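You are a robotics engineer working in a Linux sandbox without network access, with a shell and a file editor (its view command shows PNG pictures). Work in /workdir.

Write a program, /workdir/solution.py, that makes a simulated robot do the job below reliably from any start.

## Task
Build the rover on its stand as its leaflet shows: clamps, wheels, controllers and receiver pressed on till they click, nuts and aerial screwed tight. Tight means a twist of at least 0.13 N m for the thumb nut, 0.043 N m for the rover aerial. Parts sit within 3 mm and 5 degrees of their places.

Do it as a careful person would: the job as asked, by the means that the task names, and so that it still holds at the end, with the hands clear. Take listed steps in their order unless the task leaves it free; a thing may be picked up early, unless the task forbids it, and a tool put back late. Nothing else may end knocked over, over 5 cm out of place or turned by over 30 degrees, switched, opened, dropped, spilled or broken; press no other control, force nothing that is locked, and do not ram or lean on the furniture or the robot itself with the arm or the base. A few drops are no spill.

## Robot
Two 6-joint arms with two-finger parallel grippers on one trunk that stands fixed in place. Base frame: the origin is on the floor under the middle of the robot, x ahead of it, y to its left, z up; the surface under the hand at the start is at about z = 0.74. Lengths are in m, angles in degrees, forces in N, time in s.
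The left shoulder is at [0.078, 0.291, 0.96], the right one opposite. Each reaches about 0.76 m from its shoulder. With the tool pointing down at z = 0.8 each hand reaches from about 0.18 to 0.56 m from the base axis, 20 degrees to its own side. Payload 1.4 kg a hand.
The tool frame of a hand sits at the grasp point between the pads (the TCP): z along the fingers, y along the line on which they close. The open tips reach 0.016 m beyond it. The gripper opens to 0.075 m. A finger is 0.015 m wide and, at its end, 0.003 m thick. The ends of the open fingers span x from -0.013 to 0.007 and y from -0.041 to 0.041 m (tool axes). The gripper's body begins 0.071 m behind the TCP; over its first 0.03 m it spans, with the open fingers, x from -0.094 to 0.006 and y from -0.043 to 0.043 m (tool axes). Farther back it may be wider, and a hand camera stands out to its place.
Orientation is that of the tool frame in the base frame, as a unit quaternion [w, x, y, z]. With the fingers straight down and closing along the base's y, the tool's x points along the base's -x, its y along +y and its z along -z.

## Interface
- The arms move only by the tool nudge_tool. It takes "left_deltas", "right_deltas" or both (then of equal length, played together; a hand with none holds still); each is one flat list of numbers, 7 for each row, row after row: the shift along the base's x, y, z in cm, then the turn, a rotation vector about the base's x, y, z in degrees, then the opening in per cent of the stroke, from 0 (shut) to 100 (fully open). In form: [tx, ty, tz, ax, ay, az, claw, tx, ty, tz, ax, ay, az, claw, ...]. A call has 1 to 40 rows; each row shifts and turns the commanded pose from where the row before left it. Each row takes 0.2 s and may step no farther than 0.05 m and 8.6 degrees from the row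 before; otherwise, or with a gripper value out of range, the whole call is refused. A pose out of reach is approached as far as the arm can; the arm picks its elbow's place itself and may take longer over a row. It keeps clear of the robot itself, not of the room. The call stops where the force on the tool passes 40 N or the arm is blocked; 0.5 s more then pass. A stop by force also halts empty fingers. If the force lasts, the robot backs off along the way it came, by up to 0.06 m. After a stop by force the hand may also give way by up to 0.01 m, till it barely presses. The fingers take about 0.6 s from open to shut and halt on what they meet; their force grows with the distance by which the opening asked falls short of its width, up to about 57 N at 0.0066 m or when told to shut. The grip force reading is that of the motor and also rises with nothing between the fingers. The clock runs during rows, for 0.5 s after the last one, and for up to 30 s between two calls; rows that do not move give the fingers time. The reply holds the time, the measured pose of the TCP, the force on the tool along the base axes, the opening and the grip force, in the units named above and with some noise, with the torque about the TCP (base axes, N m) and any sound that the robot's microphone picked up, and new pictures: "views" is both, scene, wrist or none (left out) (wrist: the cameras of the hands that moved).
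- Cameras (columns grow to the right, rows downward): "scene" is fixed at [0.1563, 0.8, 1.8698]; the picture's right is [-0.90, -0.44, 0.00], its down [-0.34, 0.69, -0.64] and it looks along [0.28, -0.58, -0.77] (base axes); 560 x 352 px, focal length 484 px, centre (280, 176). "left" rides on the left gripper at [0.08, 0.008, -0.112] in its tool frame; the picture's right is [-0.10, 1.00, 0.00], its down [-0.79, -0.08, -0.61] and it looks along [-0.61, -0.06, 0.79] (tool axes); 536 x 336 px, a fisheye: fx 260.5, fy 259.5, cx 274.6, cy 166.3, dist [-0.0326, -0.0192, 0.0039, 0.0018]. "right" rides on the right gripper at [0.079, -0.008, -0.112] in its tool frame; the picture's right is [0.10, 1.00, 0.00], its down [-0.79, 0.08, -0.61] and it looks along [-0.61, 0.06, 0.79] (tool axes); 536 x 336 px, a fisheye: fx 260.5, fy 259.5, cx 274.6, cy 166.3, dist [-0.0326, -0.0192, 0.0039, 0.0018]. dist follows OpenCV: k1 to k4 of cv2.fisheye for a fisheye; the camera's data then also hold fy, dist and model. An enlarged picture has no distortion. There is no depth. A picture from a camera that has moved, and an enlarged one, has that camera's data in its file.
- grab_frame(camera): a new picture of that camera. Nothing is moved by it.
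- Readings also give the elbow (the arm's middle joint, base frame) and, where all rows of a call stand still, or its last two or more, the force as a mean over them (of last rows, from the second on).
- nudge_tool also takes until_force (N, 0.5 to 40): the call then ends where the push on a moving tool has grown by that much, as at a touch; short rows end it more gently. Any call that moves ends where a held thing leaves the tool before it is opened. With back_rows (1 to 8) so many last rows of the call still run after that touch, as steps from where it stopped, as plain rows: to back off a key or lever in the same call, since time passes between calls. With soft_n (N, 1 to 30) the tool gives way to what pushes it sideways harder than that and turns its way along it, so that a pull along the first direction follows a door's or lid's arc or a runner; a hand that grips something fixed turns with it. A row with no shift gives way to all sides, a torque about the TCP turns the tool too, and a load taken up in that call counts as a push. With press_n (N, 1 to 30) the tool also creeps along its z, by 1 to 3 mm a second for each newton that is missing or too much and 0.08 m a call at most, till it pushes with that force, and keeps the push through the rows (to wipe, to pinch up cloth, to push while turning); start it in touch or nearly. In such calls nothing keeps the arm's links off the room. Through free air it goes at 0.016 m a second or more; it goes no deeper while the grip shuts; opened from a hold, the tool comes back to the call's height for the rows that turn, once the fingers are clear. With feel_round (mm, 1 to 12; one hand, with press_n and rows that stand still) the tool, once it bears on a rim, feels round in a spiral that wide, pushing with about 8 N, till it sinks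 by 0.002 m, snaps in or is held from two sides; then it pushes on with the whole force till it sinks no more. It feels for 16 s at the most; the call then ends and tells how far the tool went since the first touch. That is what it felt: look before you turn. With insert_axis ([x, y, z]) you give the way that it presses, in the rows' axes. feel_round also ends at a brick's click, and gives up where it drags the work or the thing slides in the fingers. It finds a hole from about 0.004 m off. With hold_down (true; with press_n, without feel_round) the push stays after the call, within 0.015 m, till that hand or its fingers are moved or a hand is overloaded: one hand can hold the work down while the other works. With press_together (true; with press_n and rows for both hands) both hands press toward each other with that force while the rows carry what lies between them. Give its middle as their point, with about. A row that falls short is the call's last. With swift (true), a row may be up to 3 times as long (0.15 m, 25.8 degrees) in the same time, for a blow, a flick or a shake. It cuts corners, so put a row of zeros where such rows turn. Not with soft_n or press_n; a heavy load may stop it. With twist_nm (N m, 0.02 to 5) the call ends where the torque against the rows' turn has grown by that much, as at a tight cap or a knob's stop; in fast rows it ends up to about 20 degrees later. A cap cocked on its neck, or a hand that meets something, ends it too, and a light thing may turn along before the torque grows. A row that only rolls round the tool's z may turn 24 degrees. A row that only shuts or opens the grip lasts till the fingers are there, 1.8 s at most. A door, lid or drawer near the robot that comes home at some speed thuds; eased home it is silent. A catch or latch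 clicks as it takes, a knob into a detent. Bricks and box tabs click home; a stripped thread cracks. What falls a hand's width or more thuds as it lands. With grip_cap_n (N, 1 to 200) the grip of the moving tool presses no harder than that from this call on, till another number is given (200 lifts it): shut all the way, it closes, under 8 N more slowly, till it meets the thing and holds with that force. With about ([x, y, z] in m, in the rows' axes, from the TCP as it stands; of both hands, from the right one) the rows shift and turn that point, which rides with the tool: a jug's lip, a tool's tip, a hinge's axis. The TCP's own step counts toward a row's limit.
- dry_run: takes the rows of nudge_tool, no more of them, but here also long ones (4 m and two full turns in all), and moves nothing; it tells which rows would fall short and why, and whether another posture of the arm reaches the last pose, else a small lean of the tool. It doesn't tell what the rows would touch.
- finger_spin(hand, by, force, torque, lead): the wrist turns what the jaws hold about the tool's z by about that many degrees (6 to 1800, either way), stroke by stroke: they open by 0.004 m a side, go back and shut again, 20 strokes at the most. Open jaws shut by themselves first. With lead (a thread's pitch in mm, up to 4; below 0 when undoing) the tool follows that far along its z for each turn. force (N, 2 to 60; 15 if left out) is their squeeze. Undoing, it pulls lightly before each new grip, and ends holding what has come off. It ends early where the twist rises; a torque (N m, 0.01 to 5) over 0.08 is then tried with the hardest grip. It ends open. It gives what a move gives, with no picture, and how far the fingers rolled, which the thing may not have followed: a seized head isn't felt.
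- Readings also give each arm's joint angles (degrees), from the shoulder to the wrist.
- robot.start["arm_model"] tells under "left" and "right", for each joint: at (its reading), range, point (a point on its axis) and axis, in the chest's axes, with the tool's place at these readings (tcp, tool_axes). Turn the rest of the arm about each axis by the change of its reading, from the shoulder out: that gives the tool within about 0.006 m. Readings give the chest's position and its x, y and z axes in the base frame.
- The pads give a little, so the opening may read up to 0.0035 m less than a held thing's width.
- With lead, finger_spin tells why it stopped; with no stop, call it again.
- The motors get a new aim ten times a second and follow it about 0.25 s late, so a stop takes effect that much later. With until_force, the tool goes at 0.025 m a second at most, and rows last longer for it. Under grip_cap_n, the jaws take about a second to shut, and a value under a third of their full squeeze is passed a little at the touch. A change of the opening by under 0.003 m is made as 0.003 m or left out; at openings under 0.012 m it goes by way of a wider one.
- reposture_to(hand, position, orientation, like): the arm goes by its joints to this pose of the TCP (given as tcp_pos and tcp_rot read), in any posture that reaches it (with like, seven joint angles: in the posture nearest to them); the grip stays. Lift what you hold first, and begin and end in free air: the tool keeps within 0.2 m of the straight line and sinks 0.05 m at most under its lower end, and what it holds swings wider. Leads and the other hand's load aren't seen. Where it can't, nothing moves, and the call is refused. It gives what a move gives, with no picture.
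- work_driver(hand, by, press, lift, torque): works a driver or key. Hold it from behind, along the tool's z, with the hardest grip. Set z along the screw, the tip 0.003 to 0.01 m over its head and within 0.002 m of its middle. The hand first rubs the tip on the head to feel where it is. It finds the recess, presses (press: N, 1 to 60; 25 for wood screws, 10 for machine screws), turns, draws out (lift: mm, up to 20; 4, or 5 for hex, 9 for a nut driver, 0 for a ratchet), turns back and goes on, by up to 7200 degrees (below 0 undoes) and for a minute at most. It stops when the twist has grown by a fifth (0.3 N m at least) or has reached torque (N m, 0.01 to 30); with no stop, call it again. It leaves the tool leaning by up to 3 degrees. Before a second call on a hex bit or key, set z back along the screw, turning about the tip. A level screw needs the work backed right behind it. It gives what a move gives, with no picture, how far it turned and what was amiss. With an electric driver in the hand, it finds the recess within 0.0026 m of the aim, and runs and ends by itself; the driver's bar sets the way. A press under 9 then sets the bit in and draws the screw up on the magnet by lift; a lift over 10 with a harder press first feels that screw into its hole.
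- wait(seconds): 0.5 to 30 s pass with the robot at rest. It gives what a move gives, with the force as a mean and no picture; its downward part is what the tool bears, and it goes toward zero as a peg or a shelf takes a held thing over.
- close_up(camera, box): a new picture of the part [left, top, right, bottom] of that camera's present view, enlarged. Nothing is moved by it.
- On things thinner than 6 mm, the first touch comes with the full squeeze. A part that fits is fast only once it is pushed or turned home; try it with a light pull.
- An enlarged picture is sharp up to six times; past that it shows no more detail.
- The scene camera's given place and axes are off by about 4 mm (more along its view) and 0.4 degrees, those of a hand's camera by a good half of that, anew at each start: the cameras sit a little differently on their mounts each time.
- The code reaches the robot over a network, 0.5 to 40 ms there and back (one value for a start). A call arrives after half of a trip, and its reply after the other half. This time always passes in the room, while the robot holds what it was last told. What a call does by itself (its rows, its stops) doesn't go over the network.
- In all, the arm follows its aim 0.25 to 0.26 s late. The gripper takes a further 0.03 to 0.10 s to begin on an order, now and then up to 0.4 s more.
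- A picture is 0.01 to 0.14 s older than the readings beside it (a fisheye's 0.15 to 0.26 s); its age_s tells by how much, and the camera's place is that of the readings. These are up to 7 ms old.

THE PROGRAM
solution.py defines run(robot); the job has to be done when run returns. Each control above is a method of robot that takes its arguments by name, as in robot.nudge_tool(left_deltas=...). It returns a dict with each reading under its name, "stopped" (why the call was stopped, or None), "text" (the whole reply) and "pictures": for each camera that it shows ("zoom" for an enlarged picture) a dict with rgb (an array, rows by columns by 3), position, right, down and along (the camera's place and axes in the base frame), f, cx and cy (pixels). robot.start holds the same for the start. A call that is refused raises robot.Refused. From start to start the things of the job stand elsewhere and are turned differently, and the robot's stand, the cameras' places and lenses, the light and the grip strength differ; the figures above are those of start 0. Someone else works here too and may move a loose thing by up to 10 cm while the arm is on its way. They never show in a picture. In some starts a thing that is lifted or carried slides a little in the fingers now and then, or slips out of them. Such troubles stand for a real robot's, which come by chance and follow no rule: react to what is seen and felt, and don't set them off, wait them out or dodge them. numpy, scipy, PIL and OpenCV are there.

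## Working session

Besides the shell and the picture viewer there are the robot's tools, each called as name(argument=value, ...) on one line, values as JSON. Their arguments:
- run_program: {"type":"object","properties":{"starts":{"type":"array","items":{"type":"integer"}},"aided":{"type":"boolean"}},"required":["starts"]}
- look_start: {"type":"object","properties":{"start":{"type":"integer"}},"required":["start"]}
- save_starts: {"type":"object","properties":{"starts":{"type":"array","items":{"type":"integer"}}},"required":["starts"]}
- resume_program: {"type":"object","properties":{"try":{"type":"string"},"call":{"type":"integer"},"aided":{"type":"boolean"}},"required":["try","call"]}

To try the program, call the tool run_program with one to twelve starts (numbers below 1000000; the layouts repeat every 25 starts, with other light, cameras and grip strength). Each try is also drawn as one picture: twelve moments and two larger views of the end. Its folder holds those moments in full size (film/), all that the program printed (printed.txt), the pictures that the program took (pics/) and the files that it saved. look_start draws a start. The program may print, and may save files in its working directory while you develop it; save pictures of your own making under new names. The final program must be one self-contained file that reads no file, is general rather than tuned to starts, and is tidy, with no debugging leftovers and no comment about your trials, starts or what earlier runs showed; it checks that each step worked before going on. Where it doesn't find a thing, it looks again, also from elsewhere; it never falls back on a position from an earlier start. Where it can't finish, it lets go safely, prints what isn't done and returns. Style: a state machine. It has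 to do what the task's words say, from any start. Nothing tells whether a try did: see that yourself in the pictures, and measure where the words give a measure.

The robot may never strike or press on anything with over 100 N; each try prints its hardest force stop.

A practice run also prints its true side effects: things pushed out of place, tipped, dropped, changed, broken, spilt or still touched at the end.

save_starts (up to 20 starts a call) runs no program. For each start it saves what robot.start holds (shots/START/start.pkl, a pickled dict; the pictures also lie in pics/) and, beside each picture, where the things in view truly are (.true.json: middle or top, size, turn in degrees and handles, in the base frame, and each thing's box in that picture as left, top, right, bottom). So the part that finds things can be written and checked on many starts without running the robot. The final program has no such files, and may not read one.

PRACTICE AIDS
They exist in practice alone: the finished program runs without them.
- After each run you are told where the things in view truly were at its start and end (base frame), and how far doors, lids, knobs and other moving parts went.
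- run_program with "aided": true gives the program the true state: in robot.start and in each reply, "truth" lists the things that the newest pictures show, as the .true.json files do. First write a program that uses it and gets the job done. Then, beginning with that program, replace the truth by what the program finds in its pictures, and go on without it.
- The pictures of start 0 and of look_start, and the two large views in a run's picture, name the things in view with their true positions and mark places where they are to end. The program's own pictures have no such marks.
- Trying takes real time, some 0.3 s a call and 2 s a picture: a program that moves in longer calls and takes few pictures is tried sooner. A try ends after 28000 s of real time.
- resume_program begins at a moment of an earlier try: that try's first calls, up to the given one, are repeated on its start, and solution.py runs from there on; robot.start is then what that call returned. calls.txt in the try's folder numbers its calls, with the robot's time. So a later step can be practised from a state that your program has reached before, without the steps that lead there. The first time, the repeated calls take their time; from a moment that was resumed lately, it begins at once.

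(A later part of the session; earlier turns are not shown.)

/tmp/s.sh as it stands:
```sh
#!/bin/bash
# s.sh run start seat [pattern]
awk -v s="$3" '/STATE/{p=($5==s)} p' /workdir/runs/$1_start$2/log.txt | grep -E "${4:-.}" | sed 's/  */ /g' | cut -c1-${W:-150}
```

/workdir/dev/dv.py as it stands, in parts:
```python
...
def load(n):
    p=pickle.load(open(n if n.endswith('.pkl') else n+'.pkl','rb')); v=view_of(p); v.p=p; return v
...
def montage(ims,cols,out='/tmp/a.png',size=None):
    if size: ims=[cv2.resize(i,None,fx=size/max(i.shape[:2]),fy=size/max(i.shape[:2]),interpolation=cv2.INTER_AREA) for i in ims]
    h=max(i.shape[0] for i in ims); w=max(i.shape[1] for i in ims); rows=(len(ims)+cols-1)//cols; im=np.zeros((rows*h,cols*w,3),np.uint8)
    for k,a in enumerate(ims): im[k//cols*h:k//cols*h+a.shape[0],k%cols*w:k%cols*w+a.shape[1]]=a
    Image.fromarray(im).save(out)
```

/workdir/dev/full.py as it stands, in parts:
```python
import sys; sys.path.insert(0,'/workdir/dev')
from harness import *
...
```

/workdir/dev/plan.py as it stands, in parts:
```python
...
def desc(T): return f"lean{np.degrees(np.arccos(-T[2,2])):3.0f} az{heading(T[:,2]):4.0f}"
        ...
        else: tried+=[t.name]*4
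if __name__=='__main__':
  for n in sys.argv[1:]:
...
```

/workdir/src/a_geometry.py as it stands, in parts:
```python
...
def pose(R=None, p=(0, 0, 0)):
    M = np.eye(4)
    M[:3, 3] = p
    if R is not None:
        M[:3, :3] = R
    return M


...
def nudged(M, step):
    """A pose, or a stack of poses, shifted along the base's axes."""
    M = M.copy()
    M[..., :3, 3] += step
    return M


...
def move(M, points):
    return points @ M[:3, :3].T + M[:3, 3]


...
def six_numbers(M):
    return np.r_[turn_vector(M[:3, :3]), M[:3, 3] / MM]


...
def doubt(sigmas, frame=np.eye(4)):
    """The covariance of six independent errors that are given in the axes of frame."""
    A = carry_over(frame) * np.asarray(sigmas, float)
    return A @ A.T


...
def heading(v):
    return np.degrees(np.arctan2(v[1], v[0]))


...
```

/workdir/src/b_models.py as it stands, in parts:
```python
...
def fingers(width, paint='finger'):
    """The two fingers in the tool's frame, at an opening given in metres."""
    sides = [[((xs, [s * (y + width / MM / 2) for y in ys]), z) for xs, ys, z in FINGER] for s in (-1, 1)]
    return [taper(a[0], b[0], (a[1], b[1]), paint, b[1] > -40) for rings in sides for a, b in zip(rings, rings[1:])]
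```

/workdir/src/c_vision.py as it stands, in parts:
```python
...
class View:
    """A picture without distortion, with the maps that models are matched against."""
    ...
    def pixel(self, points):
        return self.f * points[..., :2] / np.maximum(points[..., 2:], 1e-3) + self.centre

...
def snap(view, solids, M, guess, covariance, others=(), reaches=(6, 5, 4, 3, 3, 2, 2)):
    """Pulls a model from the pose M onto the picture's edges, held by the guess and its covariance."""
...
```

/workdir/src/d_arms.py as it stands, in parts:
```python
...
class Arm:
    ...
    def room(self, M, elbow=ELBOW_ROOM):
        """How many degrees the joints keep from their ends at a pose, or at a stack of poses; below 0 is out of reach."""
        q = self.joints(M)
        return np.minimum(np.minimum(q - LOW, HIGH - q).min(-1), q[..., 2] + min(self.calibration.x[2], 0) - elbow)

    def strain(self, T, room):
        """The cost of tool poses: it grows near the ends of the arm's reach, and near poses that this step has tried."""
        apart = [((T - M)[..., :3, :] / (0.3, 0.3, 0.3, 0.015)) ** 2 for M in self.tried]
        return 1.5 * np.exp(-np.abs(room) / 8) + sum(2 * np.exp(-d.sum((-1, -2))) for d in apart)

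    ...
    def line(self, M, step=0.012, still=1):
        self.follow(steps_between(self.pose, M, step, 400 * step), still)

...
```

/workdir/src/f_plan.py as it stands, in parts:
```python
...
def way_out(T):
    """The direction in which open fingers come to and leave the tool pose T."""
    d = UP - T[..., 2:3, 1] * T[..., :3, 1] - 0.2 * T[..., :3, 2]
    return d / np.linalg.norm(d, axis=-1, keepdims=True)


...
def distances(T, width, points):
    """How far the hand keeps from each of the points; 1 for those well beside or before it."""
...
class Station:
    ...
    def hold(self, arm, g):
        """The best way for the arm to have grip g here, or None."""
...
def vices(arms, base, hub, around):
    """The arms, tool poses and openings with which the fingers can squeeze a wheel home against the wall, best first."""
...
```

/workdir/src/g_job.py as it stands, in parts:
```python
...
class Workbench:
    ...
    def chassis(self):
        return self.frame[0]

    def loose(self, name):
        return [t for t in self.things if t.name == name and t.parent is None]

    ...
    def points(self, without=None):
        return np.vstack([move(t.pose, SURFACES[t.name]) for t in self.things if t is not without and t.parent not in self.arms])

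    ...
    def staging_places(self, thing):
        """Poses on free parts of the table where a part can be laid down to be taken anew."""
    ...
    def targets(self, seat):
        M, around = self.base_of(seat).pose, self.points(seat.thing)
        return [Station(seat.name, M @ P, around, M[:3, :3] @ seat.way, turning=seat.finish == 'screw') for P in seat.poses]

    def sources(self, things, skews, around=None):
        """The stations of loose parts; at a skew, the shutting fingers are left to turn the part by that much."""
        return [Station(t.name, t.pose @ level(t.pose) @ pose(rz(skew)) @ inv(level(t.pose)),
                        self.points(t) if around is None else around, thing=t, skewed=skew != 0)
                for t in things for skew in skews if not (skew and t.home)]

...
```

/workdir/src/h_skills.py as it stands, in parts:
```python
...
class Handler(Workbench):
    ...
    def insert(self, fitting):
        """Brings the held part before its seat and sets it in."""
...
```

```bash
cd /workdir; for s in 25 28 30 31 35 36; do for k in 12 13; do echo == $s $k;  W=130 /tmp/s.sh 025 $s $k | grep -E "advance|pushed|aim|MISFIT|ARC|TEXT" | cut -d' ' -f3-| tr '\n' ';'; W=130 /tmp/s.sh 025 $s $k | grep " left " | grep -v ARC | tail -1; done; done
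```

```text
== 25 12
aim 34.99 [ 0.34 -1.61 0. ] room 29.4 4.92;aim 11.06 [-0.01 -0.91 0. ] room 29.15 5.5;advance 3.06 [ 0.02 -0.64 0. ];advance 0.3 [1.05 0.07 0. ];aim 0.35 [0.85 0.93 0. ] room 30.46 5.08;MISFIT nut [-0.67 0.44 5.41] 0.33 0.71;ARC right 8 55.13 4.6;MISFIT nut [-0.87 -0.76 0.53] 0.06 0.65;[271 536s] left -105.0
== 25 13
aim 38.31 [ 2.02 -1.36 0. ] room 28.41 4.67;aim 8.64 [-0.02 -0.2 0. ] room 26.5 3.96;advance 2.84 [-0.23 -0.29 0. ];advance 2.23 [-0.1 -0.12 0. ];pushed (3,) 2.22 [-0.31 -0.23 0. ];advance 2.6 [-0.25 0.2 0. ];pushed (3,) 2.8 [-0.43 0.19 0. ];advance 2.41 [0.36 0.31 0. ];advance 2.4 [0.57 0.39 0. ];pushed (3,) 2.09 [-0.05 0.74 0. ];aim 2.92 [ 1.31 -0.14 0. ] room 24.86 4.1;advance 2.4 [ 0.78 -0.66 0. ];advance 2.59 [ 0.9 -0.66 0. ];pushed (3,) 2.69 [ 0.53 -0.39 0. ];advance 2.77 [ 1.03 -0.52 0. ];pushed (3,) 2.38 [ 0.86 -0.6 0. ];advance -1.25 [0.82 1.77 0. ];aim -1.12 [0.5 1.89 0. ] room 22.68 4.25;MISFIT nut [-0.06 0.58 4.31] 1.13 0.66;ARC right 10 45.07 4.31;MISFIT nut [-0.58 -0.98 1.12] 0.31 0.67;[427 839s] left -236.65
== 28 12
aim 36.85 [-1.9 2.43 0. ] room 29.95 5.24;aim 8.77 [ 0.91 -1.03 0. ] room 34.39 5.33;advance 2.78 [-0.08 -0.4 0. ];advance 0.07 [-0.19 -0.53 0. ];aim 0.49 [-0.87 -1.08 0. ] room 32.84 4.99;MISFIT nut [-0.53 -0.8 4.68] 0.41 0.65;ARC left 8 54.81 4.6;MISFIT nut [-0.05 -0.58 0.45] 0.34 0.5;[283 541s] left -112.5
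== 28 13
aim 37.4 [1.19 2.02 0. ] room 38.19 3.34;aim 10.09 [-0.1 1.06 0. ] room 37.68 3.9;advance 0.86 [ 0.05 -0. 0. ];aim 0.66 [0.63 0.19 0. ] room 37.88 4.07;MISFIT nut [-0.41 0.34 6. ] 0.65 0.71;ARC left 11 45.48 4.6;MISFIT nut [-0.49 -0.56 1.45] 0.41 0.64;[388 798s] left -90.0
== 30 12
aim 36.3 [-0.48 1.86 0. ] room 34.83 5.78;aim 10.9 [0.39 2.78 0. ] room 32.62 6.02;advance 1.65 [ 0.17 -0.56 0. ];advance -0.17 [-0.1 -0.2 0. ];aim 0.5 [-0.43 0.35 0. ] room 31.1 6.62;MISFIT nut [-0.71 0.43 5.25] 0.33 0.66;ARC right 9 40.21 4.6;MISFIT nut [-1.14 -0.87 1.26] 0.8 0.62;[279 532s] left -75.0
== 30 13
aim 32.21 [0.87 2.24 0. ] room 54.93 4.21;aim 10.04 [-0.91 -0.41 0. ] room 55.06 4.03;advance 4.64 [0.92 0.67 0. ];pushed (3,) 4.4 [0.43 0.56 0. ];advance 3.92 [0.59 0.27 0. ];advance 2.68 [-0.06 -0.01 0. ];pushed (3,) 0.18 [-1.48 -0.54 0. ];aim 0.5 [-0.61 -0.6 0. ] room 56.25 4.04;MISFIT nut [-0.36 -0.33 4.56] 0.19 0.63;ARC right 16 4.94 4.56;MISFIT nut [-1.35 1.27 -0.32] 0.99 0.65;[368 760s] left -150.81
== 31 12
aim 31.53 [-0.96 -0.91 0. ] room 48.97 6.23;aim 9.1 [-0.6 -0.63 0. ] room 48.37 6.42;advance 2.95 [-0.23 0.19 0. ];advance -0.17 [ 0.68 -0.08 0. ];aim 0.41 [-0.77 0.74 0. ] room 48.1 6.23;MISFIT nut [-0.82 0.74 4.99] 0.26 0.64;ARC right 10 55.09 4.6;MISFIT nut [ 0.39 -0.58 0.62] 0.09 0.61;[326 596s] left -142.5
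== 31 13
aim 34.3 [2.92 0.96 0. ] room 42.73 4.85;aim 8.28 [-0.62 -0.24 0. ] room 40.63 5.75;advance 2.17 [-0.2 -0.17 0. ];advance 1.24 [0.06 0.03 0. ];pushed (3,) 1.22 [ 0.04 -0.19 0. ];aim 1.22 [1.03 0.63 0. ] room 39.43 5.97;MISFIT nut [-0.24 0.13 6.15] 1.01 0.6;ARC right 16 0.15 4.6;MISFIT nut [0.7 0.46 1.15] 0.91 0.69;[407 832s] left -172.5
== 35 12
aim 33.01 [-1.82 -2.42 0. ] room 27.99 5.53;aim 10.7 [-0.29 -0.18 0. ] room 28.02 5.59;advance 1.55 [-0.35 -0.33 0. ];advance 0.07 [-0.55 -0.03 0. ];aim 0.4 [0.15 0.08 0. ] room 29.17 6.6;MISFIT nut [-0.24 0.22 5.29] 0.7 0.6;ARC right 8 50.05 4.6;MISFIT nut [1.52 0.57 0.21] 0.65 0.49;ARC right 8 50.05 0.21;MISFIT nut [0.93 0.22 0.66] 1.53 0.77;ARC right 8 50.0 0.66;MISFIT nut [ 0.73 0.73 -0.08] 0.08 0.66;ARC right 8 50.0 0.0;MISFIT nut [ 0.09 -0.14 0.44] 0.03 0.49;[1038 1297s] left -30.0
== 35 13
aim 34.64 [2.49 0.64 0. ] room 30.3 6.79;aim 9.38 [2.38 0.8 0. ] room 30.41 5.59;advance 2.06 [0.02 0.21 0. ];advance 0.26 [0.41 0.7 0. ];aim 0.01 [0.94 0.26 0. ] room 30.24 6.1;MISFIT nut [-0.37 0.41 4.77] 0.73 0.62;ARC right 10 25.42 4.6;MISFIT nut [-0.32 -0.32 1.27] 0.3 0.57;[1164 1566s] left -97.5
== 36 12
aim 38.96 [-0.45 -2.18 0. ] room 47.83 6.55;aim 10.29 [2.77 1.28 0. ] room 47.93 6.29;advance 3.46 [0.6 0.85 0. ];advance 1.53 [2.55 0.9 0. ];pushed (3,) -0.89 [1.86 0.81 0. ];aim -0.65 [3.39 2.6 0. ] room 49.22 5.78;MISFIT nut [-0.49 0.5 5.22] 0.12 0.65;ARC right 9 45.23 4.6;MISFIT nut [-0.16 -1.1 0.79] 0.26 0.67;[273 488s] left -90.0
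== 36 13
aim 34.1 [1.62 0.48 0. ] room 35.89 6.79;aim 8.29 [ 0.03 -0.71 0. ] room 36.61 6.98;advance 2.98 [ 0.57 -0.65 0. ];advance 0.09 [1.8 0.25 0. ];aim 0.24 [ 1.53 -0.08 0. ] room 36.96 7.19;MISFIT nut [-0.72 0.42 5.5 ] 0.13 0.65;ARC right 15 10.02 4.6;MISFIT nut [ 0.08 -0.66 0.69] 0.57 0.62;[363 712s] left -82.5
```

```bash
cd /workdir; cat > /tmp/ae.py <<'E'
import sys; sys.path.insert(0,'/workdir/dev')
from dv import *
def tv(f):
    p=pickle.load(open(f,'rb')); v=View(p['rgb'],p['f'],p['centre'],p['pose']); return v,p
def rect(v,M,z0=-15,z1=95,w=14,s=10):
    # picture resampled in the plane through the aerial's axis facing the camera
    eye=inv(M)[:3,3]; u=np.cross([0,0,1],eye); u/=np.linalg.norm(u)
    zz,xx=np.meshgrid(np.arange(z1,z0,-1/s),np.arange(-w,w,1/s),indexing='ij')
    P=(xx[...,None]*u+zz[...,None]*np.array([0,0,1.]))*MM
    uv=v.pixel(move(M,P.reshape(-1,3))).reshape(zz.shape+(2,)).astype(np.float32)
    im=cv2.remap((255*(v.rgb/255.)**0.6).astype(np.uint8),uv,None,cv2.INTER_CUBIC)
    for z in range(-10,95,10): cv2.line(im,(0,int((z1-z)*s)),(25,int((z1-z)*s)),(255,0,0),1); cv2.putText(im,str(z),(0,int((z1-z)*s)-2),0,0.45,(255,255,0),1)
    for x in (-6,-4,4,6): cv2.line(im,(int((x+w)*s),0),(int((x+w)*s),40),(0,255,0),1); cv2.line(im,(int((x+w)*s),im.shape[0]-60),(int((x+w)*s),im.shape[0]),(0,255,0),1)
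    cv2.putText(im,f'{np.degrees(np.arctan2(eye[2]-0.04,np.hypot(*eye[:2]))):.0f}deg {np.linalg.norm(eye)/MM:.0f}',(60,20),0,0.5,(255,255,0),1)
    return im
if __name__=='__main__':
    ims=[]
    for f in sys.argv[1:]:
        v,p=tv(f); print(f,v.size,v.f); ims.append(rect(v,p['fit']))
    montage(ims,len(ims))
E
python /tmp/ae.py runs/025_start25/tr/067[03]_aerial.pkl runs/025_start30/tr/0585_aerial.pkl runs/025_start36/tr/0583_aerial.pkl $(ls runs/025_start36/tr/*aerial.pkl | tail -1) runs/025_start36/tr/0560_aerial.pkl
```

```text
runs/025_start25/tr/0670_aerial.pkl [536 536] 488.8
runs/025_start25/tr/0673_aerial.pkl [536 536] 328.2
runs/025_start30/tr/0585_aerial.pkl [536 536] 329.7
runs/025_start36/tr/0583_aerial.pkl [536 536] 309.5
runs/025_start36/tr/0668_aerial.pkl [536 536] 332.8
runs/025_start36/tr/0560_aerial.pkl [536 536] 346.7
```

View /tmp/a.png

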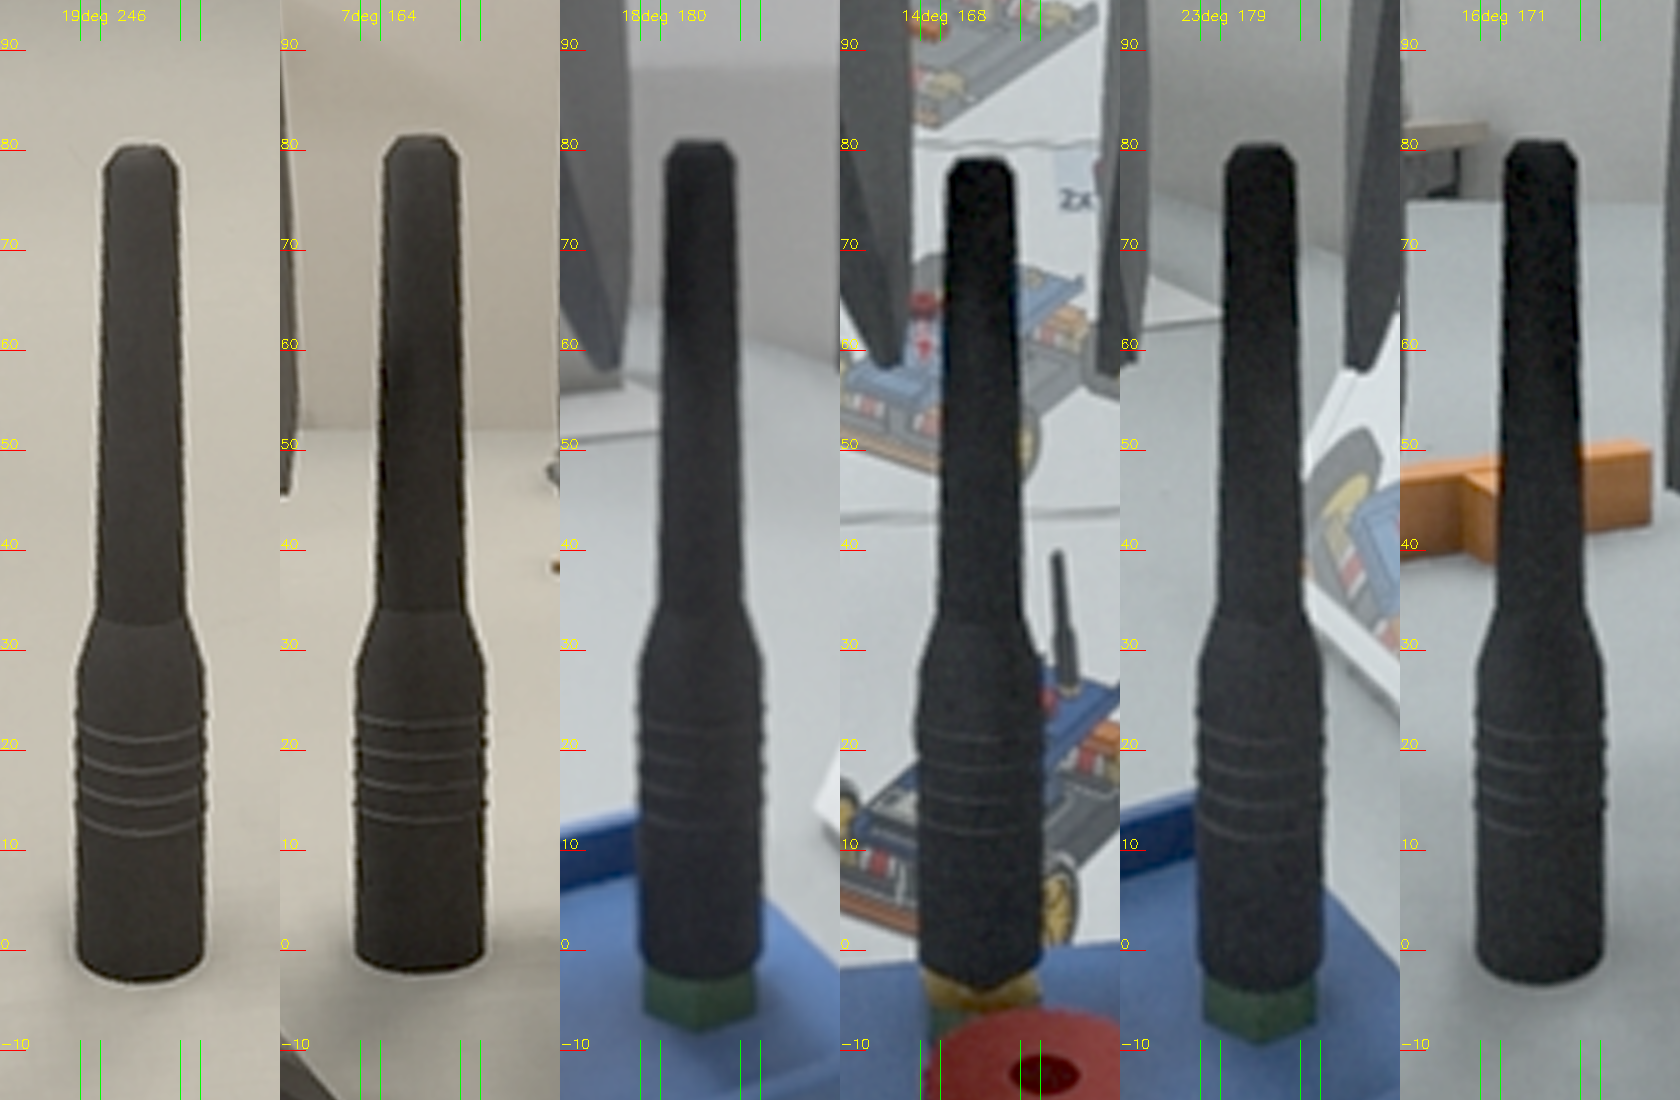

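```bash
cd /workdir; cat > /tmp/ae2.py <<'E'
import sys; sys.path.insert(0,'/tmp')
from ae import *
def model(r0,z1,z2,r1,r2,z3,z4,r3): return [rod(r0,(0,z1),'black'),rod((r0,r1),(z1,z2),'black'),rod((r1,r2),(z2,z3),'black'),rod((r2,r3),(z3,z4),'black')]
fs=['025_start30/tr/0585','025_start36/tr/0668','025_start36/tr/0583','025_start30/tr/0521','025_start25/tr/0670','025_start25/tr/0673','025_start36/tr/0560','025_start36/tr/0557','025_start31/tr/0565']
V=[tv(f'/workdir/runs/{f}_aerial.pkl') for f in fs]
def prof(v,M):
    im=rect(v,M,s=20).astype(float).sum(2); out=[]
    for z in (5,10,26,28,30,32,34,36,45,55,70,76):
        row=im[int((95-z)*20)-6:int((95-z)*20)+6].mean(0); g=np.gradient(row); c=280
        l=80+np.argmin(g[80:c-40]); r=c+40+np.argmax(g[c+40:480]); out.append((r-l)/40)
    return np.array(out)
P=(6.25,28,34,4.3,3.55,78,80,2.2)
for (v,p),f in zip(V,fs):
    on=fs.index(f)<4
    G=p['guess'] if on else p['fit']
    if not on:
        W=v.pose@G; W=pose(None,(*W[:2,3],TABLE)); G=inv(v.pose)@W
    fit=snap(v,model(*P),p['fit'],G,doubt([.5,.5,1,.4,.4,3] if on else [.5,.5,1,4,4,.8]),[(fingers(round(p['width'],4)),p['tool'])])
    print(f,round(fit.found,2),six_numbers(inv(G)@fit.pose)); print('   ',prof(v,fit.pose))
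E
python /tmp/ae2.py; W=130 /tmp/s.sh 025 36 17 | grep -E " left |MISFIT" | tail -4; W=170 /tmp/s.sh 025 26 7 | grep -v "see chassis" | tail -32
```

```text
025_start30/tr/0585 0.92 [-0.02  0.15 -0.14  0.49 -0.39 -0.06]
    [6.35 6.1  6.28 6.3  5.8  5.05 4.58 4.35 4.33 3.83 3.8  3.58]
025_start36/tr/0668 0.92 [ 0.22  0.2   0.1   0.19 -0.1  -0.31]
    [6.47 6.1  6.22 6.22 5.88 4.97 4.47 4.25 4.22 3.92 3.88 3.6 ]
025_start36/tr/0583 0.92 [-0.02  0.03  0.25  0.05  0.12  0.82]
    [8.1  6.33 6.35 8.03 5.62 5.12 4.38 4.38 4.15 4.15 3.7  3.42]
025_start30/tr/0521 0.91 [-0.11  0.16  0.08  0.31  0.17  0.41]
    [6.22 6.25 6.35 6.35 6.12 4.9  4.42 4.42 4.2  5.5  5.08 3.8 ]
025_start25/tr/0670 0.79 [ 0.28  0.29  0.15  0.02 -0.87 -0.49]
    [6.45 6.4  6.42 6.33 5.72 5.1  4.55 4.45 4.33 4.15 3.9  3.77]
025_start25/tr/0673 0.92 [ 0.04  0.31  0.04 -0.02 -2.22 -1.24]
    [6.45 6.47 6.42 6.35 5.78 5.12 4.55 4.45 4.28 4.08 3.85 3.8 ]
025_start36/tr/0560 0.92 [ 0.06  0.3  -0.06  0.13 -1.32  0.58]
    [6.33 6.47 6.42 6.22 5.75 5.08 4.42 4.4  4.25 3.88 3.65 3.8 ]
025_start36/tr/0557 0.89 [ 0.4   0.32  0.21 -0.05  0.62  0.47]
    [6.45 6.47 6.42 6.22 5.72 5.05 4.38 4.35 4.3  7.3  3.65 3.58]
025_start31/tr/0565 0.9 [ 0.57  0.85  0.   -0.23  0.64 -1.93]
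    [6.25 6.42 6.28 6.08 5.6  4.92 4.45 4.22 4.15 4.08 3.8  3.55]
[653 1157s] left 333.68
[659 1162s] left 318.68
[666 1169s] left 303.68
[668 1170s] MISFIT aerial [ 0.34 0.2 -0.66] 1.65 0.79
[574 904s] STATE fit 7 wheel
[576 908s] see wheel found 0.79 sure 0.78 surprise 1.1 moved [ 0.2 -0.83 0.15 0.8 -0.01 -0.64]
[576 908s] aim 20.7 [ 0.69 -0. 12.58] room 24.21 2.43
[578 910s] see wheel found 0.91 sure 0.91 surprise 1.4 moved [-0.26 0.48 -0.16 -1.15 0.08 0.34]
[578 910s] aim 18.7 [ 0.78 -0. -4.36] room 25.44 1.99
[583 915s] advance 8.23 [ 0.07 -0. -1.24]
[584 916s] advance 7.75 [-0.96 0. -2.48]
[585 917s] pushed (3,) 3.68 [ 0.96 -0. -2.47]
[586 919s] advance 5.54 [-0.7 0. -3.23]
[587 920s] pushed (3,) 3.47 [ 0.26 -0. -3.59]
[590 921s] see wheel found 0.89 sure 0.88 surprise 0.3 moved [ 0.13 -0.49 -0.01 -0.13 0.3 0.09]
[590 921s] aim 7.65 [ 0.81 -0. -5.52] room 24.98 1.04
[595 927s] advance 7.85 [ 1.7 -0.01 -0.6 ]
[596 928s] pushed (3,) 4.42 [ 0.91 -0. -0.9 ]
[597 929s] advance 0.41 [ 0.09 -0. -1.19]
[600 931s] see wheel found 0.89 sure 0.87 surprise 0.1 moved [ 0.1 0.06 0.1 -0.33 0.08 0.09]
[600 931s] aim -1.87 [ 2.75 -0.01 -2.33] room 28.87 3.23
[603 936s] STATE check 7 wheel
[604 936s] see wheel found 0.81 sure 0.81 surprise 1.5 moved [ 0.4 -0.18 -0.07 -0.53 -1.64 -0.08]
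[604 936s] MISFIT wheel [-0.53 -1.64 -0.08] 0.41 0.81
[604 936s] STATE fasten 7 wheel
[612 946s] vice [ 0.64 -1.44 0.07 2.75 1.5 11.49] 37.01 38.2 [ 9.1 -39.33 18.59]
[613 948s] squeezed [ -0.83 -0.9 -1.16 4.69 -10.02 4.74] 19.2 False
[616 952s] STATE check 7 wheel
[617 952s] see wheel found 0.24 sure 0.1 surprise 41.7 moved [ 0.19 -0.06 0.58 -1.92 -0.15 -3.27]
[617 952s] see wheel found 0.27 sure 0.12 surprise 4.7 moved [ 0.45 -1.33 -2.38 -0.74 -0.31 -4.13]
[617 952s] see wheel found 0.88 sure 0.8 surprise 17.6 moved [ 2.25 -11.07 17.19 0.01 -8.25 -14.53]
[617 952s] MISFIT wheel [ -0.03 -9.85 -14.54] 17.29 0.8
[617 952s] STATE plan 7 wheel
[617 952s] STATE finish 7 wheel
[617 952s] SKIPPED 7 wheel
[617 952s] STATE choose 7 wheel
```

```bash
cd /workdir; grep -h -A1 " vice " runs/025_start{26,27,29,32,33,34}/log.txt | grep -v "^--" | sed 's/  */ /g' | cut -c1-130; cat > /tmp/v.py <<'E'
import sys; sys.path.insert(0,'/workdir/dev')
from plan import *
w=pickle.load(open('/workdir/runs/025_start26/ck/0604_fasten.pkl','rb'))
seat=w.seat; base=w.chassis.pose
proud = np.clip((inv(base) @ seat.thing.pose - seat.home)[:3, 3] @ seat.way, MM, seat.rim)
seat.thing.put(base @ nudged(seat.home, proud * seat.way), w.chassis)
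hub = seat.home[:3, 3] + (proud + 10 * MM) * seat.way
for a,T,o in itertools.islice(vices(w.arms,base,hub,w.points()),12):
    L=inv(base)@T
    cl={t.name+str(i):round(min(distances(nudged(T,d*way_out(T)),o,move(t.pose,SURFACES[t.name])).min() for d in (0,.005,.01,.025))/MM,1) for i,t in enumerate(w.things)}
    print(a.hand,desc(T),round(heading(T[:,1])-90),round(np.degrees(T[2,1])),round(o/MM),move(L,np.array([0,0,.016]))/MM,round(float(a.room(T))),{k:float(v) for k,v in cl.items() if v<6}, way_out(T))
E
python /tmp/v.py
```

```text
[555 871s] vice [-0.39 -0.25 -0.08 -0.72 -0.91 -0.78] 37.25 38.2 [-10.7 -49.2 -18.36]
[556 878s] TEXT heard: snap
[612 946s] vice [ 0.64 -1.44 0.07 2.75 1.5 11.49] 37.01 38.2 [ 9.1 -39.33 18.59]
[613 948s] squeezed [ -0.83 -0.9 -1.16 4.69 -10.02 4.74] 19.2 False
[654 1014s] vice [ 0.09 0.35 0.22 -0.67 0.31 -1.88] 36.24 37.2 [ -7.36 -29.54 -17.34]
[655 1020s] TEXT heard: snap
[699 1080s] vice [ 0.44 -0.91 0.1 1.9 1.8 5.26] 37.19 38.2 [ 7.3 -29.6 16.96]
[700 1082s] TEXT heard: snap
[325 586s] vice [ 0.04 0.08 0.07 -0.52 -0.47 -1.35] 36.86 38.4 [-10.73 -49.45 -19.14]
[326 592s] TEXT heard: snap
[368 648s] vice [ 0.03 -0.34 -0.1 1.16 -0.2 3.37] 36.66 37.2 [ 9.03 -39.34 18.29]
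[369 650s] TEXT heard: snap
[433 732s] vice [-0.19 0.33 0.07 0.15 -0.93 0.06] 36.35 37.2 [ -7.34 -29.5 -17.36]
[434 739s] TEXT heard: snap
[473 791s] vice [-0.17 -0.09 -0.03 0.4 -0.17 0.74] 36.2 37.2 [ 7.3 -29.62 17.14]
[474 797s] TEXT heard: snap
[326 552s] vice [-0.02 -0.09 0.2 0.98 1.17 0.96] 36.5 37.2 [ -7.63 -29.32 -18.84]
[327 559s] TEXT heard: snap
[366 614s] vice [-0.24 0.1 0.02 -0.36 -1.03 1.06] 36.57 37.2 [ 7.48 -29.39 18.31]
[367 621s] TEXT heard: snap
[402 674s] vice [ 0.22 -0.02 0.12 0.14 -0.93 0.6 ] 35.98 37.2 [ -1.46 -10.36 17.94]
[403 681s] TEXT heard: snap
[470 761s] vice [-0.07 0.51 -0.17 -0.38 0.33 -0.4 ] 36.2 37.2 [ 1.36 -10.38 -18.02]
[471 767s] TEXT heard: snap
[523 796s] vice [ 0.04 -0.09 0.07 0.92 0.57 0.36] 36.34 37.1 [ -7.66 -29.47 -18.89]
[524 802s] TEXT heard: snap
[568 855s] vice [ 0.01 -0. 0.08 -0.2 0.15 0.16] 36.19 37.1 [ 7.57 -29.42 18.53]
[569 862s] TEXT heard: snap
[608 920s] vice [-0.08 -0.19 0.17 1.28 0.94 1.09] 35.84 36.7 [ -1.39 -10.47 18.78]
[609 926s] TEXT heard: snap
[669 996s] vice [-0.07 -0.13 -0.04 0.14 0.48 -0.43] 39.91 41.0 [ 2.92 -0.64 -24.43]
[670 1003s] TEXT heard: snap
[468 858s] vice [ 0.13 -0.11 0.13 0.56 -0.33 0.57] 34.57 35.2 [ -7.78 -49.95 -13.14]
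[469 864s] TEXT heard: snap
[509 911s] vice [-0.07 0.13 -0.25 0.13 -1.59 4.46] 37.37 38.2 [ 9.26 -39.23 18.6 ]
[510 913s] TEXT heard: snap
[584 1010s] vice [ 0.04 0.24 0. -0.36 -1.43 1.34] 36.73 37.7 [ -6.96 -29.48 -16.57]
[585 1016s] TEXT heard: snap
[418 740s] vice [-0.12 -0.07 0.16 -1.37 1.72 0.95] 34.37 35.3 [ -8.19 -49.6 -13.04]
[419 746s] TEXT heard: snap
[481 817s] vice [ 0.14 -0.46 -0.2 1.31 -1.14 3.48] 36.91 37.9 [ 9.22 -39.36 18.69]
[482 819s] TEXT heard: snap
[529 888s] vice [-0.13 0.16 -0.11 -0.57 -0.88 -0.92] 36.59 37.5 [ -7.44 -29.59 -17.16]
[530 894s] TEXT heard: snap
[639 1011s] vice [ 0.18 -0.1 -0.13 0.87 -2.23 2.27] 35.76 36.3 [ 1.29 -10.53 -18.93]
[640 1018s] TEXT heard: snap
right lean 40 az  22 20 2 37 [ 52.7  -60.93  12.21] 25 {'chassis0': 1.6, 'wheel2': 2.5, 'motor11': 1.5, 'clamp14': 5.2} [-0.09 -0.07  0.99]
right lean 40 az  16 14 2 35 [ 50.8  -61.2   12.26] 26 {'chassis0': 2.1, 'wheel2': 2.8, 'motor11': 1.6, 'clamp14': 4.8} [-0.1  -0.07  0.99]
right lean 40 az  22 20 2 37 [ 49.7  -60.93  12.21] 27 {'chassis0': 1.8, 'wheel2': 2.6, 'motor11': 4.3} [-0.09 -0.07  0.99]
right lean 40 az  28 26 2 40 [ 51.88 -60.67  12.16] 25 {'chassis0': 1.4, 'wheel2': 2.4, 'motor11': 4.3} [-0.08 -0.08  0.99]
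right lean 40 az  28 26 2 40 [ 48.88 -60.67  12.16] 26 {'chassis0': 1.6, 'wheel2': 2.3} [-0.08 -0.08  0.99]
right lean 50 az  22 20 2 38 [ 52.86 -60.5   13.05] 45 {'chassis0': 1.9, 'wheel2': 3.0, 'motor11': 2.5, 'clamp14': 5.9} [-0.11 -0.08  0.99]
right lean 40 az  18 18 0 36 [ 52.07 -61.13  12.86] 25 {'chassis0': 1.6, 'wheel2': 2.0, 'motor11': 1.5, 'clamp14': 5.1} [-0.11 -0.03  0.99]
right lean 40 az  24 24 0 39 [ 51.15 -60.86  12.86] 26 {'chassis0': 1.6, 'wheel2': 2.2, 'motor11': 4.0} [-0.1  -0.04  0.99]
right lean 50 az  16 14 2 35 [ 50.92 -60.89  13.09] 46 {'chassis0': 1.8, 'wheel2': 2.7, 'motor11': 2.4, 'clamp14': 5.7} [-0.12 -0.07  0.99]
right lean 50 az  28 26 2 41 [ 52.12 -60.12  13.  ] 44 {'chassis0': 1.8, 'wheel2': 2.8, 'motor11': 5.3} [-0.11 -0.09  0.99]
right lean 50 az  22 20 2 38 [ 49.86 -60.5   13.05] 46 {'chassis0': 1.7, 'wheel2': 3.1, 'motor11': 4.9} [-0.11 -0.08  0.99]
right lean 50 az  28 26 2 41 [ 49.12 -60.12  13.  ] 46 {'chassis0': 1.5, 'wheel2': 3.0} [-0.11 -0.09  0.99]
```

```bash
cd /workdir; grep -h " squeezed " runs/025_start{27,29,32,33,34}/log.txt | sed 's/  */ /g' | awk '{print $(NF-1)}' | tr '\n' ' '; for k in 6 7 8 9; do W=120 /tmp/s.sh 025 33 $k "ROUTE|SKIP|found"  | grep -v " see "; done; cat > /tmp/v.py <<'E'
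import sys; sys.path.insert(0,'/workdir/dev')
from plan import *
w=pickle.load(open('/workdir/runs/025_start33/ck/0589_plan.pkl','rb'))
print(w.chassis.pose[:3,3]/MM)
for t in w.things: print(t.name,t.pose[:3,3]/MM,round(heading(t.pose[:,0])),t.parent and t.parent.name, t.spread)
seat=w.seat; ts=w.loose('wheel'); print(ts[0].pose)
T=w.targets(seat); S=w.sources(ts,(0,))
for a in w.arms:
    print(a.hand,'src',[(g,desc(h.tool),round(h.cost,1)) for g in range(len(GRIPS['wheel'])) for h in [S[0].hold(a,g)] if h][::3])
    print(a.hand,'tgt',[(g,desc(h.tool),round(h.cost,1)) for g in range(len(GRIPS['wheel'])) for h in [T[0].hold(a,g)] if h], np.isfinite(T[0].strain(a)).sum())
print(len(w.staging_places(ts[0])))
E
python /tmp/v.py
```

```text
28.0 22.7 27.2 26.9 27.3 26.7 27.3 27.3 26.5 26.1 26.9 30.8 24.1 22.6 26.8 23.7 24.6 27.2 26.3 [412 777s] ROUTE right 20.0 staged 1.43 [ 548.7 -401.13 773.72]
[414 781s] ROUTE right 20.0 staged 1.43 [ 548.89 -401.25 778.44]
[431 806s] ROUTE right 20.0 1.26 [320.66 82.15 769.29]
[433 815s] ROUTE right 20.0 1.26 [319.31 80.93 769.24]
[473 868s] ROUTE right 20.0 1.0 [ 551.33 -453.11 773.52]
[475 873s] ROUTE right 20.0 1.0 [ 554.91 -452.64 778.37]
[514 917s] ROUTE left 20.0 1.05 [562.28 149.45 772.74]
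[517 927s] ROUTE left 20.0 1.05 [558.58 146.38 772.51]
[589 1020s] SKIPPED 9 wheel
[ 601.99 -136.12  772.5 ]
chassis [ 601.99 -136.12  772.5 ] 0 None 8.0
rack [561.22 172.64 738.68] 2 None 2.0
wheel [539.6  -73.41 782.5 ] 0 chassis 2.0
wheel [557.92 198.11 772.51] 2 None 2.0
rack [ 551.23 -427.98  740.98] 2 None 2.0
wheel [ 664.38 -198.83  782.5 ] -180 chassis 2.0
wheel [663.8  -72.83 782.5 ] 0 chassis 2.0
battery [ 688.96 -291.2   739.3 ] -7 None 2.0
deck [ 449.99 -587.46  740.03] 141 None 8.0
holder [684.66 288.45 740.54] 21 None 2.0
aerial [681.23 288.75 746.18] 13 None 2.0
nut [347.32 188.61 741.19] -6 None 2.0
clamp [ 539.89 -136.41  792.85] 90 chassis 2.0
clamp [ 664.09 -135.83  792.85] 90 chassis 2.0
motor [ 663.92 -100.43  782.5 ] 90 chassis 2.0
motor [ 664.25 -171.23  782.5 ] -90 chassis 2.0
motor [ 540.06 -171.81  782.5 ] -90 chassis 2.0
receiver [547.61 283.3  740.26] -35 None 8.0
motor [ 539.73 -101.01  782.5 ] 90 chassis 2.0
nut [ 423.14 -408.49  737.94] -4 None 2.0
controller [ 487.88 -226.44  739.79] 144 None 2.0
controller [ 742.01 -117.09  739.79] 120 None 8.0
[[ 1.   -0.01 -0.04  0.56]
 [ 0.04  0.01  1.    0.2 ]
 [-0.01 -1.    0.01  0.77]
 [ 0.    0.    0.    1.  ]]
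left src [(16, 'lean  9 az   6', np.float64(0.1)), (22, 'lean 24 az   4', np.float64(0.0)), (28, 'lean 39 az   3', np.float64(0.0)), (34, 'lean 54 az   3', np.float64(0.0)), (56, 'lean 19 az   4', np.float64(0.0)), (62, 'lean 34 az   3', np.float64(0.0)), (68, 'lean 49 az   3', np.float64(0.0)), (90, 'lean 14 az   5', np.float64(0.1)), (96, 'lean 29 az   3', np.float64(0.0)), (102, 'lean 44 az   3', np.float64(0.0))]
left tgt [] 0
right src []
right tgt [(17, 'lean 10 az   0', np.float64(0.9)), (19, 'lean 15 az   0', np.float64(0.8)), (21, 'lean 20 az   0', np.float64(0.7)), (23, 'lean 25 az   0', np.float64(0.7)), (25, 'lean 30 az   0', np.float64(0.8)), (27, 'lean 35 az   0', np.float64(0.8)), (29, 'lean 40 az   0', np.float64(0.8)), (31, 'lean 45 az   0', np.float64(0.8)), (33, 'lean 50 az   0', np.float64(0.8)), (35, 'lean 55 az   0', np.float64(0.8)), (51, 'lean  5 az   0', np.float64(1.2)), (53, 'lean 10 az   0', np.float64(0.8)), (55, 'lean 15 az   0', np.float64(0.8)), (57, 'lean 20 az   0', np.float64(0.8)), (59, 'lean 25 az   0', np.float64(0.8)), (61, 'lean 30 az   0', np.float64(0.7)), (63, 'lean 35 az   0', np.float64(0.8)), (65, 'lean 40 az   0', np.float64(0.8)), (67, 'lean 45 az   0', np.float64(0.8)), (69, 'lean 50 az   0', np.float64(0.9)), (71, 'lean 55 az   0', np.float64(0.9)), (87, 'lean  5 az   0', np.float64(0.9)), (89, 'lean 10 az   0', np.float64(0.7)), (91, 'lean 15 az   0', np.float64(0.7)), (93, 'lean 20 az   0', np.float64(0.7)), (95, 'lean 25 az   0', np.float64(0.7)), (97, 'lean 30 az   0', np.float64(0.7)), (99, 'lean 35 az   0', np.float64(0.7)), (101, 'lean 40 az   0', np.float64(0.8)), (103, 'lean 45 az   0', np.float64(0.8)), (105, 'lean 50 az   0', np.float64(0.9)), (107, 'lean 55 az   0', np.float64(1.0))] 32
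235
```

```bash
cd /workdir; grep -l "left the tool" runs/*/log.txt | tr '\n' ' '; for f in runs/025_start{29,34}/log.txt; do echo; grep -B8 -A14 "left the tool" $f | grep -v "see chassis" | sed 's/  */ /g' | cut -c1-160 | head -50; done
```

```text
runs/013_start9/log.txt runs/015_start5/log.txt runs/019_start3/log.txt runs/020_start3/log.txt runs/025_start29/log.txt runs/025_start34/log.txt 
[98 194s] STATE plan 1 motor
[98 194s] ROUTE right 5.0 1.34 [ 497.29 -172.19 749.25]
[98 194s] STATE take 1 motor
[101 199s] see motor found 0.88 sure 0.83 surprise 1.0 moved [-0.28 0.07 -0.17 -0.11 -0.82 -0.6 ]
[104 203s] grip 3.7 for 5.0 [-0. -0.15 -0.1 -0.51 0.22 -0.45]
[107 206s] see motor found 0.84 sure 0.38 surprise 0.3 moved [-0.06 -0.16 0.21 0.07 -0.03 -0.37]
[107 206s] see motor found 0.84 sure 0.38 surprise 0.2 moved [ 0.18 -0.38 0.29 0.39 0.51 -0.68]
[107 206s] STATE fit 1 motor
[108 209s] ! nudge_tool stopped: stopped in row 4 (right hand): the held thing left the tool; the commanded pose is now the measured one
[108 209s] TROUBLE the right arm stopped in row 4 (right hand): the held thing left the tool; the commanded pose is now the measured one
[108 209s] STATE recover 1 motor
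[110 210s] STATE search 1 motor
[112 214s] see round found 0.0 sure 0.0 surprise 0.0 moved [0. 0. 0. 0. 0. 0.]
[112 214s] found motor [ 448.85 -215.04 750.03] 0.74
[112 214s] STATE plan 1 motor
[112 214s] ROUTE right 5.0 1.91 [ 448.85 -215.04 750.03]
[112 214s] STATE inspect 1 motor
[114 221s] see rack found 0.58 sure 0.52 surprise 1.2 moved [-0.18 0.32 -0.1 -1.77 -3.88 -0.35]
[114 221s] see wheel found 0.82 sure 0.73 surprise 1.4 moved [-0.61 0.16 -0.54 -3.62 0.34 2.64]
[114 221s] see motor found 0.85 sure 0.76 surprise 0.4 moved [ 0.12 -0.06 0.71 -0.37 0.21 -0.47]
[114 221s] STATE plan 1 motor
[114 221s] ROUTE right 5.0 2.21 [ 448.47 -214.83 749.43]
[114 221s] STATE take 1 motor
[117 226s] see motor found 0.87 sure 0.81 surprise 1.3 moved [-0.34 0.24 -0.2 -0.74 -0. -0.44]

[186 365s] see motor found 0.87 sure 0.83 surprise 1.0 moved [ 0.04 0.17 -0.18 0.59 -1.15 -0.54]
[186 365s] STATE plan 3 motor
[186 365s] ROUTE right 5.0 2.74 [513.67 74.6 749.36]
[186 365s] STATE take 3 motor
[189 370s] see motor found 0.87 sure 0.85 surprise 0.3 moved [-0.14 0.08 0.05 -0.28 0.7 -0.18]
[195 377s] grip 3.5 for 5.0 [ 0.01 -0.42 -0.32 1.17 -1.06 0.51]
[198 380s] see motor found 0.83 sure 0.81 surprise 1.3 moved [-0.78 -0. -0.64 -0.09 -0.14 -0.54]
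[198 380s] STATE fit 3 motor
[199 382s] ! nudge_tool stopped: stopped in row 4 (right hand): the held thing left the tool; the commanded pose is now the measured one
[199 382s] TROUBLE the right arm stopped in row 4 (right hand): the held thing left the tool; the commanded pose is now the measured one
[199 382s] STATE recover 3 motor
[201 384s] STATE search 3 motor
[205 394s] see round found 0.0 sure 0.0 surprise 0.0 moved [0. 0. 0. 0. 0. 0.]
[205 394s] found motor [517.76 108.88 749.41] 0.83
[205 394s] STATE plan 3 motor
[205 394s] ROUTE right 5.0 3.96 [517.76 108.88 749.41]
[205 394s] STATE inspect 3 motor
[208 403s] see holder found 0.72 sure 0.71 surprise 6.5 moved [ 0.37 -0.34 -0.52 -0.04 -0.7 1.58]
[208 403s] see aerial found 0.98 sure 0.92 surprise 3.0 moved [-0.13 0.35 -3.36 0.16 0.42 4.09]
[208 403s] see battery found 0.95 sure 0.82 surprise 2.3 moved [-0.14 -0.23 -0.78 -2.07 0.4 -1.07]
[208 403s] see motor found 0.89 sure 0.87 surprise 0.0 moved [-0.06 -0.05 -0.01 0.59 -0.47 -0. ]
[208 403s] STATE plan 3 motor
[208 403s] ROUTE right 5.0 3.7 [518.35 108.42 749.9 ]
[208 403s] STATE take 3 motor
```

```bash
cd /workdir; for f in runs/013_start9 runs/015_start5 runs/019_start3 runs/020_start3; do echo $f; grep -B7 -A1 "left the tool" $f/log.txt | grep -v " see " | sed 's/  */ /g' | cut -c1-130 | head -12; done; ls runs | sed 's/_start/ /' | awk '{a[$1]=a[$1]" "$2} END{for(k in a) print k,a[k]}' | sort | tail -16;  grep -c " grip " runs/02[0-5]*/log.txt | tr '\n' ' ' | sed 's/runs.//g; s/.log.txt//g'
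```

```text
runs/013_start9
[194 328s] inspect True
[200 335s] settle [ 0.51 -0.5 0.03 2.66 2.51 4.37] [-0.03 -0.37 0.34 -0.02 0.27 0.03] [-0.06 -0.2 0.7 -0.1 0.16 0.08]
[201 336s] settle [-0.35 0.37 -0.15 -1.84 -2.33 -0.33] [-0.03 -0.29 -0.4 -0.05 0.01 -0.08] [-0.06 -0.49 -0.28 -0.24 0.07 -0.08]
[202 337s] settle [-0.13 0.11 -0.15 -0.2 -0.23 -0.19] [-0.03 -0.18 0.3 0.44 0. 0.14] [-0.13 -0.68 0.28 0.24 0.06 0.08]
[203 339s] grip 3.8 for 5.0 [-0.05 -0. -0.02 -0.4 -0.74 0.2 ]
[205 343s] ! nudge_tool sound: None stopped: stopped in row 5 (right hand): the held thing left the tool; the commanded pose is no
[205 343s] TROUBLE the right arm stopped in row 5 (right hand): the held thing left the tool; the commanded pose is now the measur
runs/015_start5
[480 877s] back T [0. 0.05 0. ]
[481 877s] RESULT nut [ 1.02 -0.16 -0.82 -0.87 -2.09 0.91] 0.84
[481 877s] TRUTH {'name': 'rover deck', 'centre': [0.55, -0.174, 0.813], 'yaw': -91.0, 'tilt': 0, 'foot_top_z': [0.806, 0.821]}
[481 877s] TRUTH {'name': 'thumb nut', 'centre': [0.594, -0.176, 0.815], 'yaw': 12.0, 'tilt': 0, 'foot_top_z': [0.809, 0.822]}
[481 877s] TRUTH {'name': 'thumb nut', 'centre': [0.507, -0.174, 0.815], 'yaw': 0.0, 'tilt': 0, 'foot_top_z': [0.809, 0.822]}
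[487 887s] ! nudge_tool sound: None stopped: stopped in row 8 (right hand): the held thing left the tool; the commanded pose is no
[487 887s] STROKE 25 cap 57 w 0.0 43.1 at [ 0.17 -0.65 0.42 -1.87 -3.81 -0.73] end [ 0.47 -1.26 3.47 -1.03 0.69 7.43] T [ 0.07 -0.
[489 892s] back T [-0.05 0.09 0.03]
[490 892s] RESULT nut [ 0.51 -0.35 -1.16 -0.73 -0.3 -0.18] 0.79
[490 892s] TRUTH {'name': 'rover deck', 'centre': [0.55, -0.174, 0.813], 'yaw': -91.0, 'tilt': 0, 'foot_top_z': [0.806, 0.821]}
[490 892s] TRUTH {'name': 'thumb nut', 'centre': [0.594, -0.176, 0.815], 'yaw': 2.0, 'tilt': 0, 'foot_top_z': [0.809, 0.822]}
[490 892s] TRUTH {'name': 'thumb nut', 'centre': [0.507, -0.174, 0.815], 'yaw': 0.0, 'tilt': 0, 'foot_top_z': [0.809, 0.822]}
runs/019_start3
[66 138s] STATE plan 0 motor
[66 138s] ROUTE left 5.0 0.65 [525.64 210.56 749.62]
[66 138s] STATE take 0 motor
[72 147s] grip 3.6 for 5.0 [ 0.03 0.15 -0.1 -0.29 -0.55 0.1 ]
[74 150s] ! nudge_tool stopped: stopped in row 5 (left hand): the held thing left the tool; the commanded pose is now the measured
[74 150s] TROUBLE the left arm stopped in row 5 (left hand): the held thing left the tool; the commanded pose is now the measured 
[74 150s] STATE recover 0 motor
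runs/020_start3
[68 139s] ROUTE left 5.0 0.61 [525.31 209.57 749.33]
[68 139s] STATE take 0 motor
[73 149s] grip 3.6 for 5.0 [0.44 0.26 0.27 0.53 0.1 0.05]
[76 151s] STATE fit 0 motor
[77 157s] ! nudge_tool stopped: stopped in row 19 (left hand): the held thing left the tool; the commanded pose is now the measure
[77 157s] TROUBLE the left arm stopped in row 19 (left hand): the held thing left the tool; the commanded pose is now the measured
[77 157s] STATE recover 0 motor
010  10 3 4 5 8 9
011  10 3 5
012  3
013  3 5 8 9
014  5
015  2 3 4 5 8 9
016  3 4 9
017  10 2 3 4 5 9
018  3
019  2 3 4 5 6 8 9
020  0 1 2 3 4 5 6 7 8 9
021  0
022  0
023  1
024  1
025  25 26 27 28 29 30 31 32 33 34 35 36
020_start0:9 020_start1:14 020_start2:10 020_start3:8 020_start4:8 020_start5:9 020_start6:8 020_start7:7 020_start8:13 020_start9:21 025_start25:51 025_start26:12 025_start27:10 025_start28:108 025_start29:13 025_start30:52 025_start31:38 025_start32:12 025_start33:12 025_start34:15 025_start35:189 025_start36:56 
```

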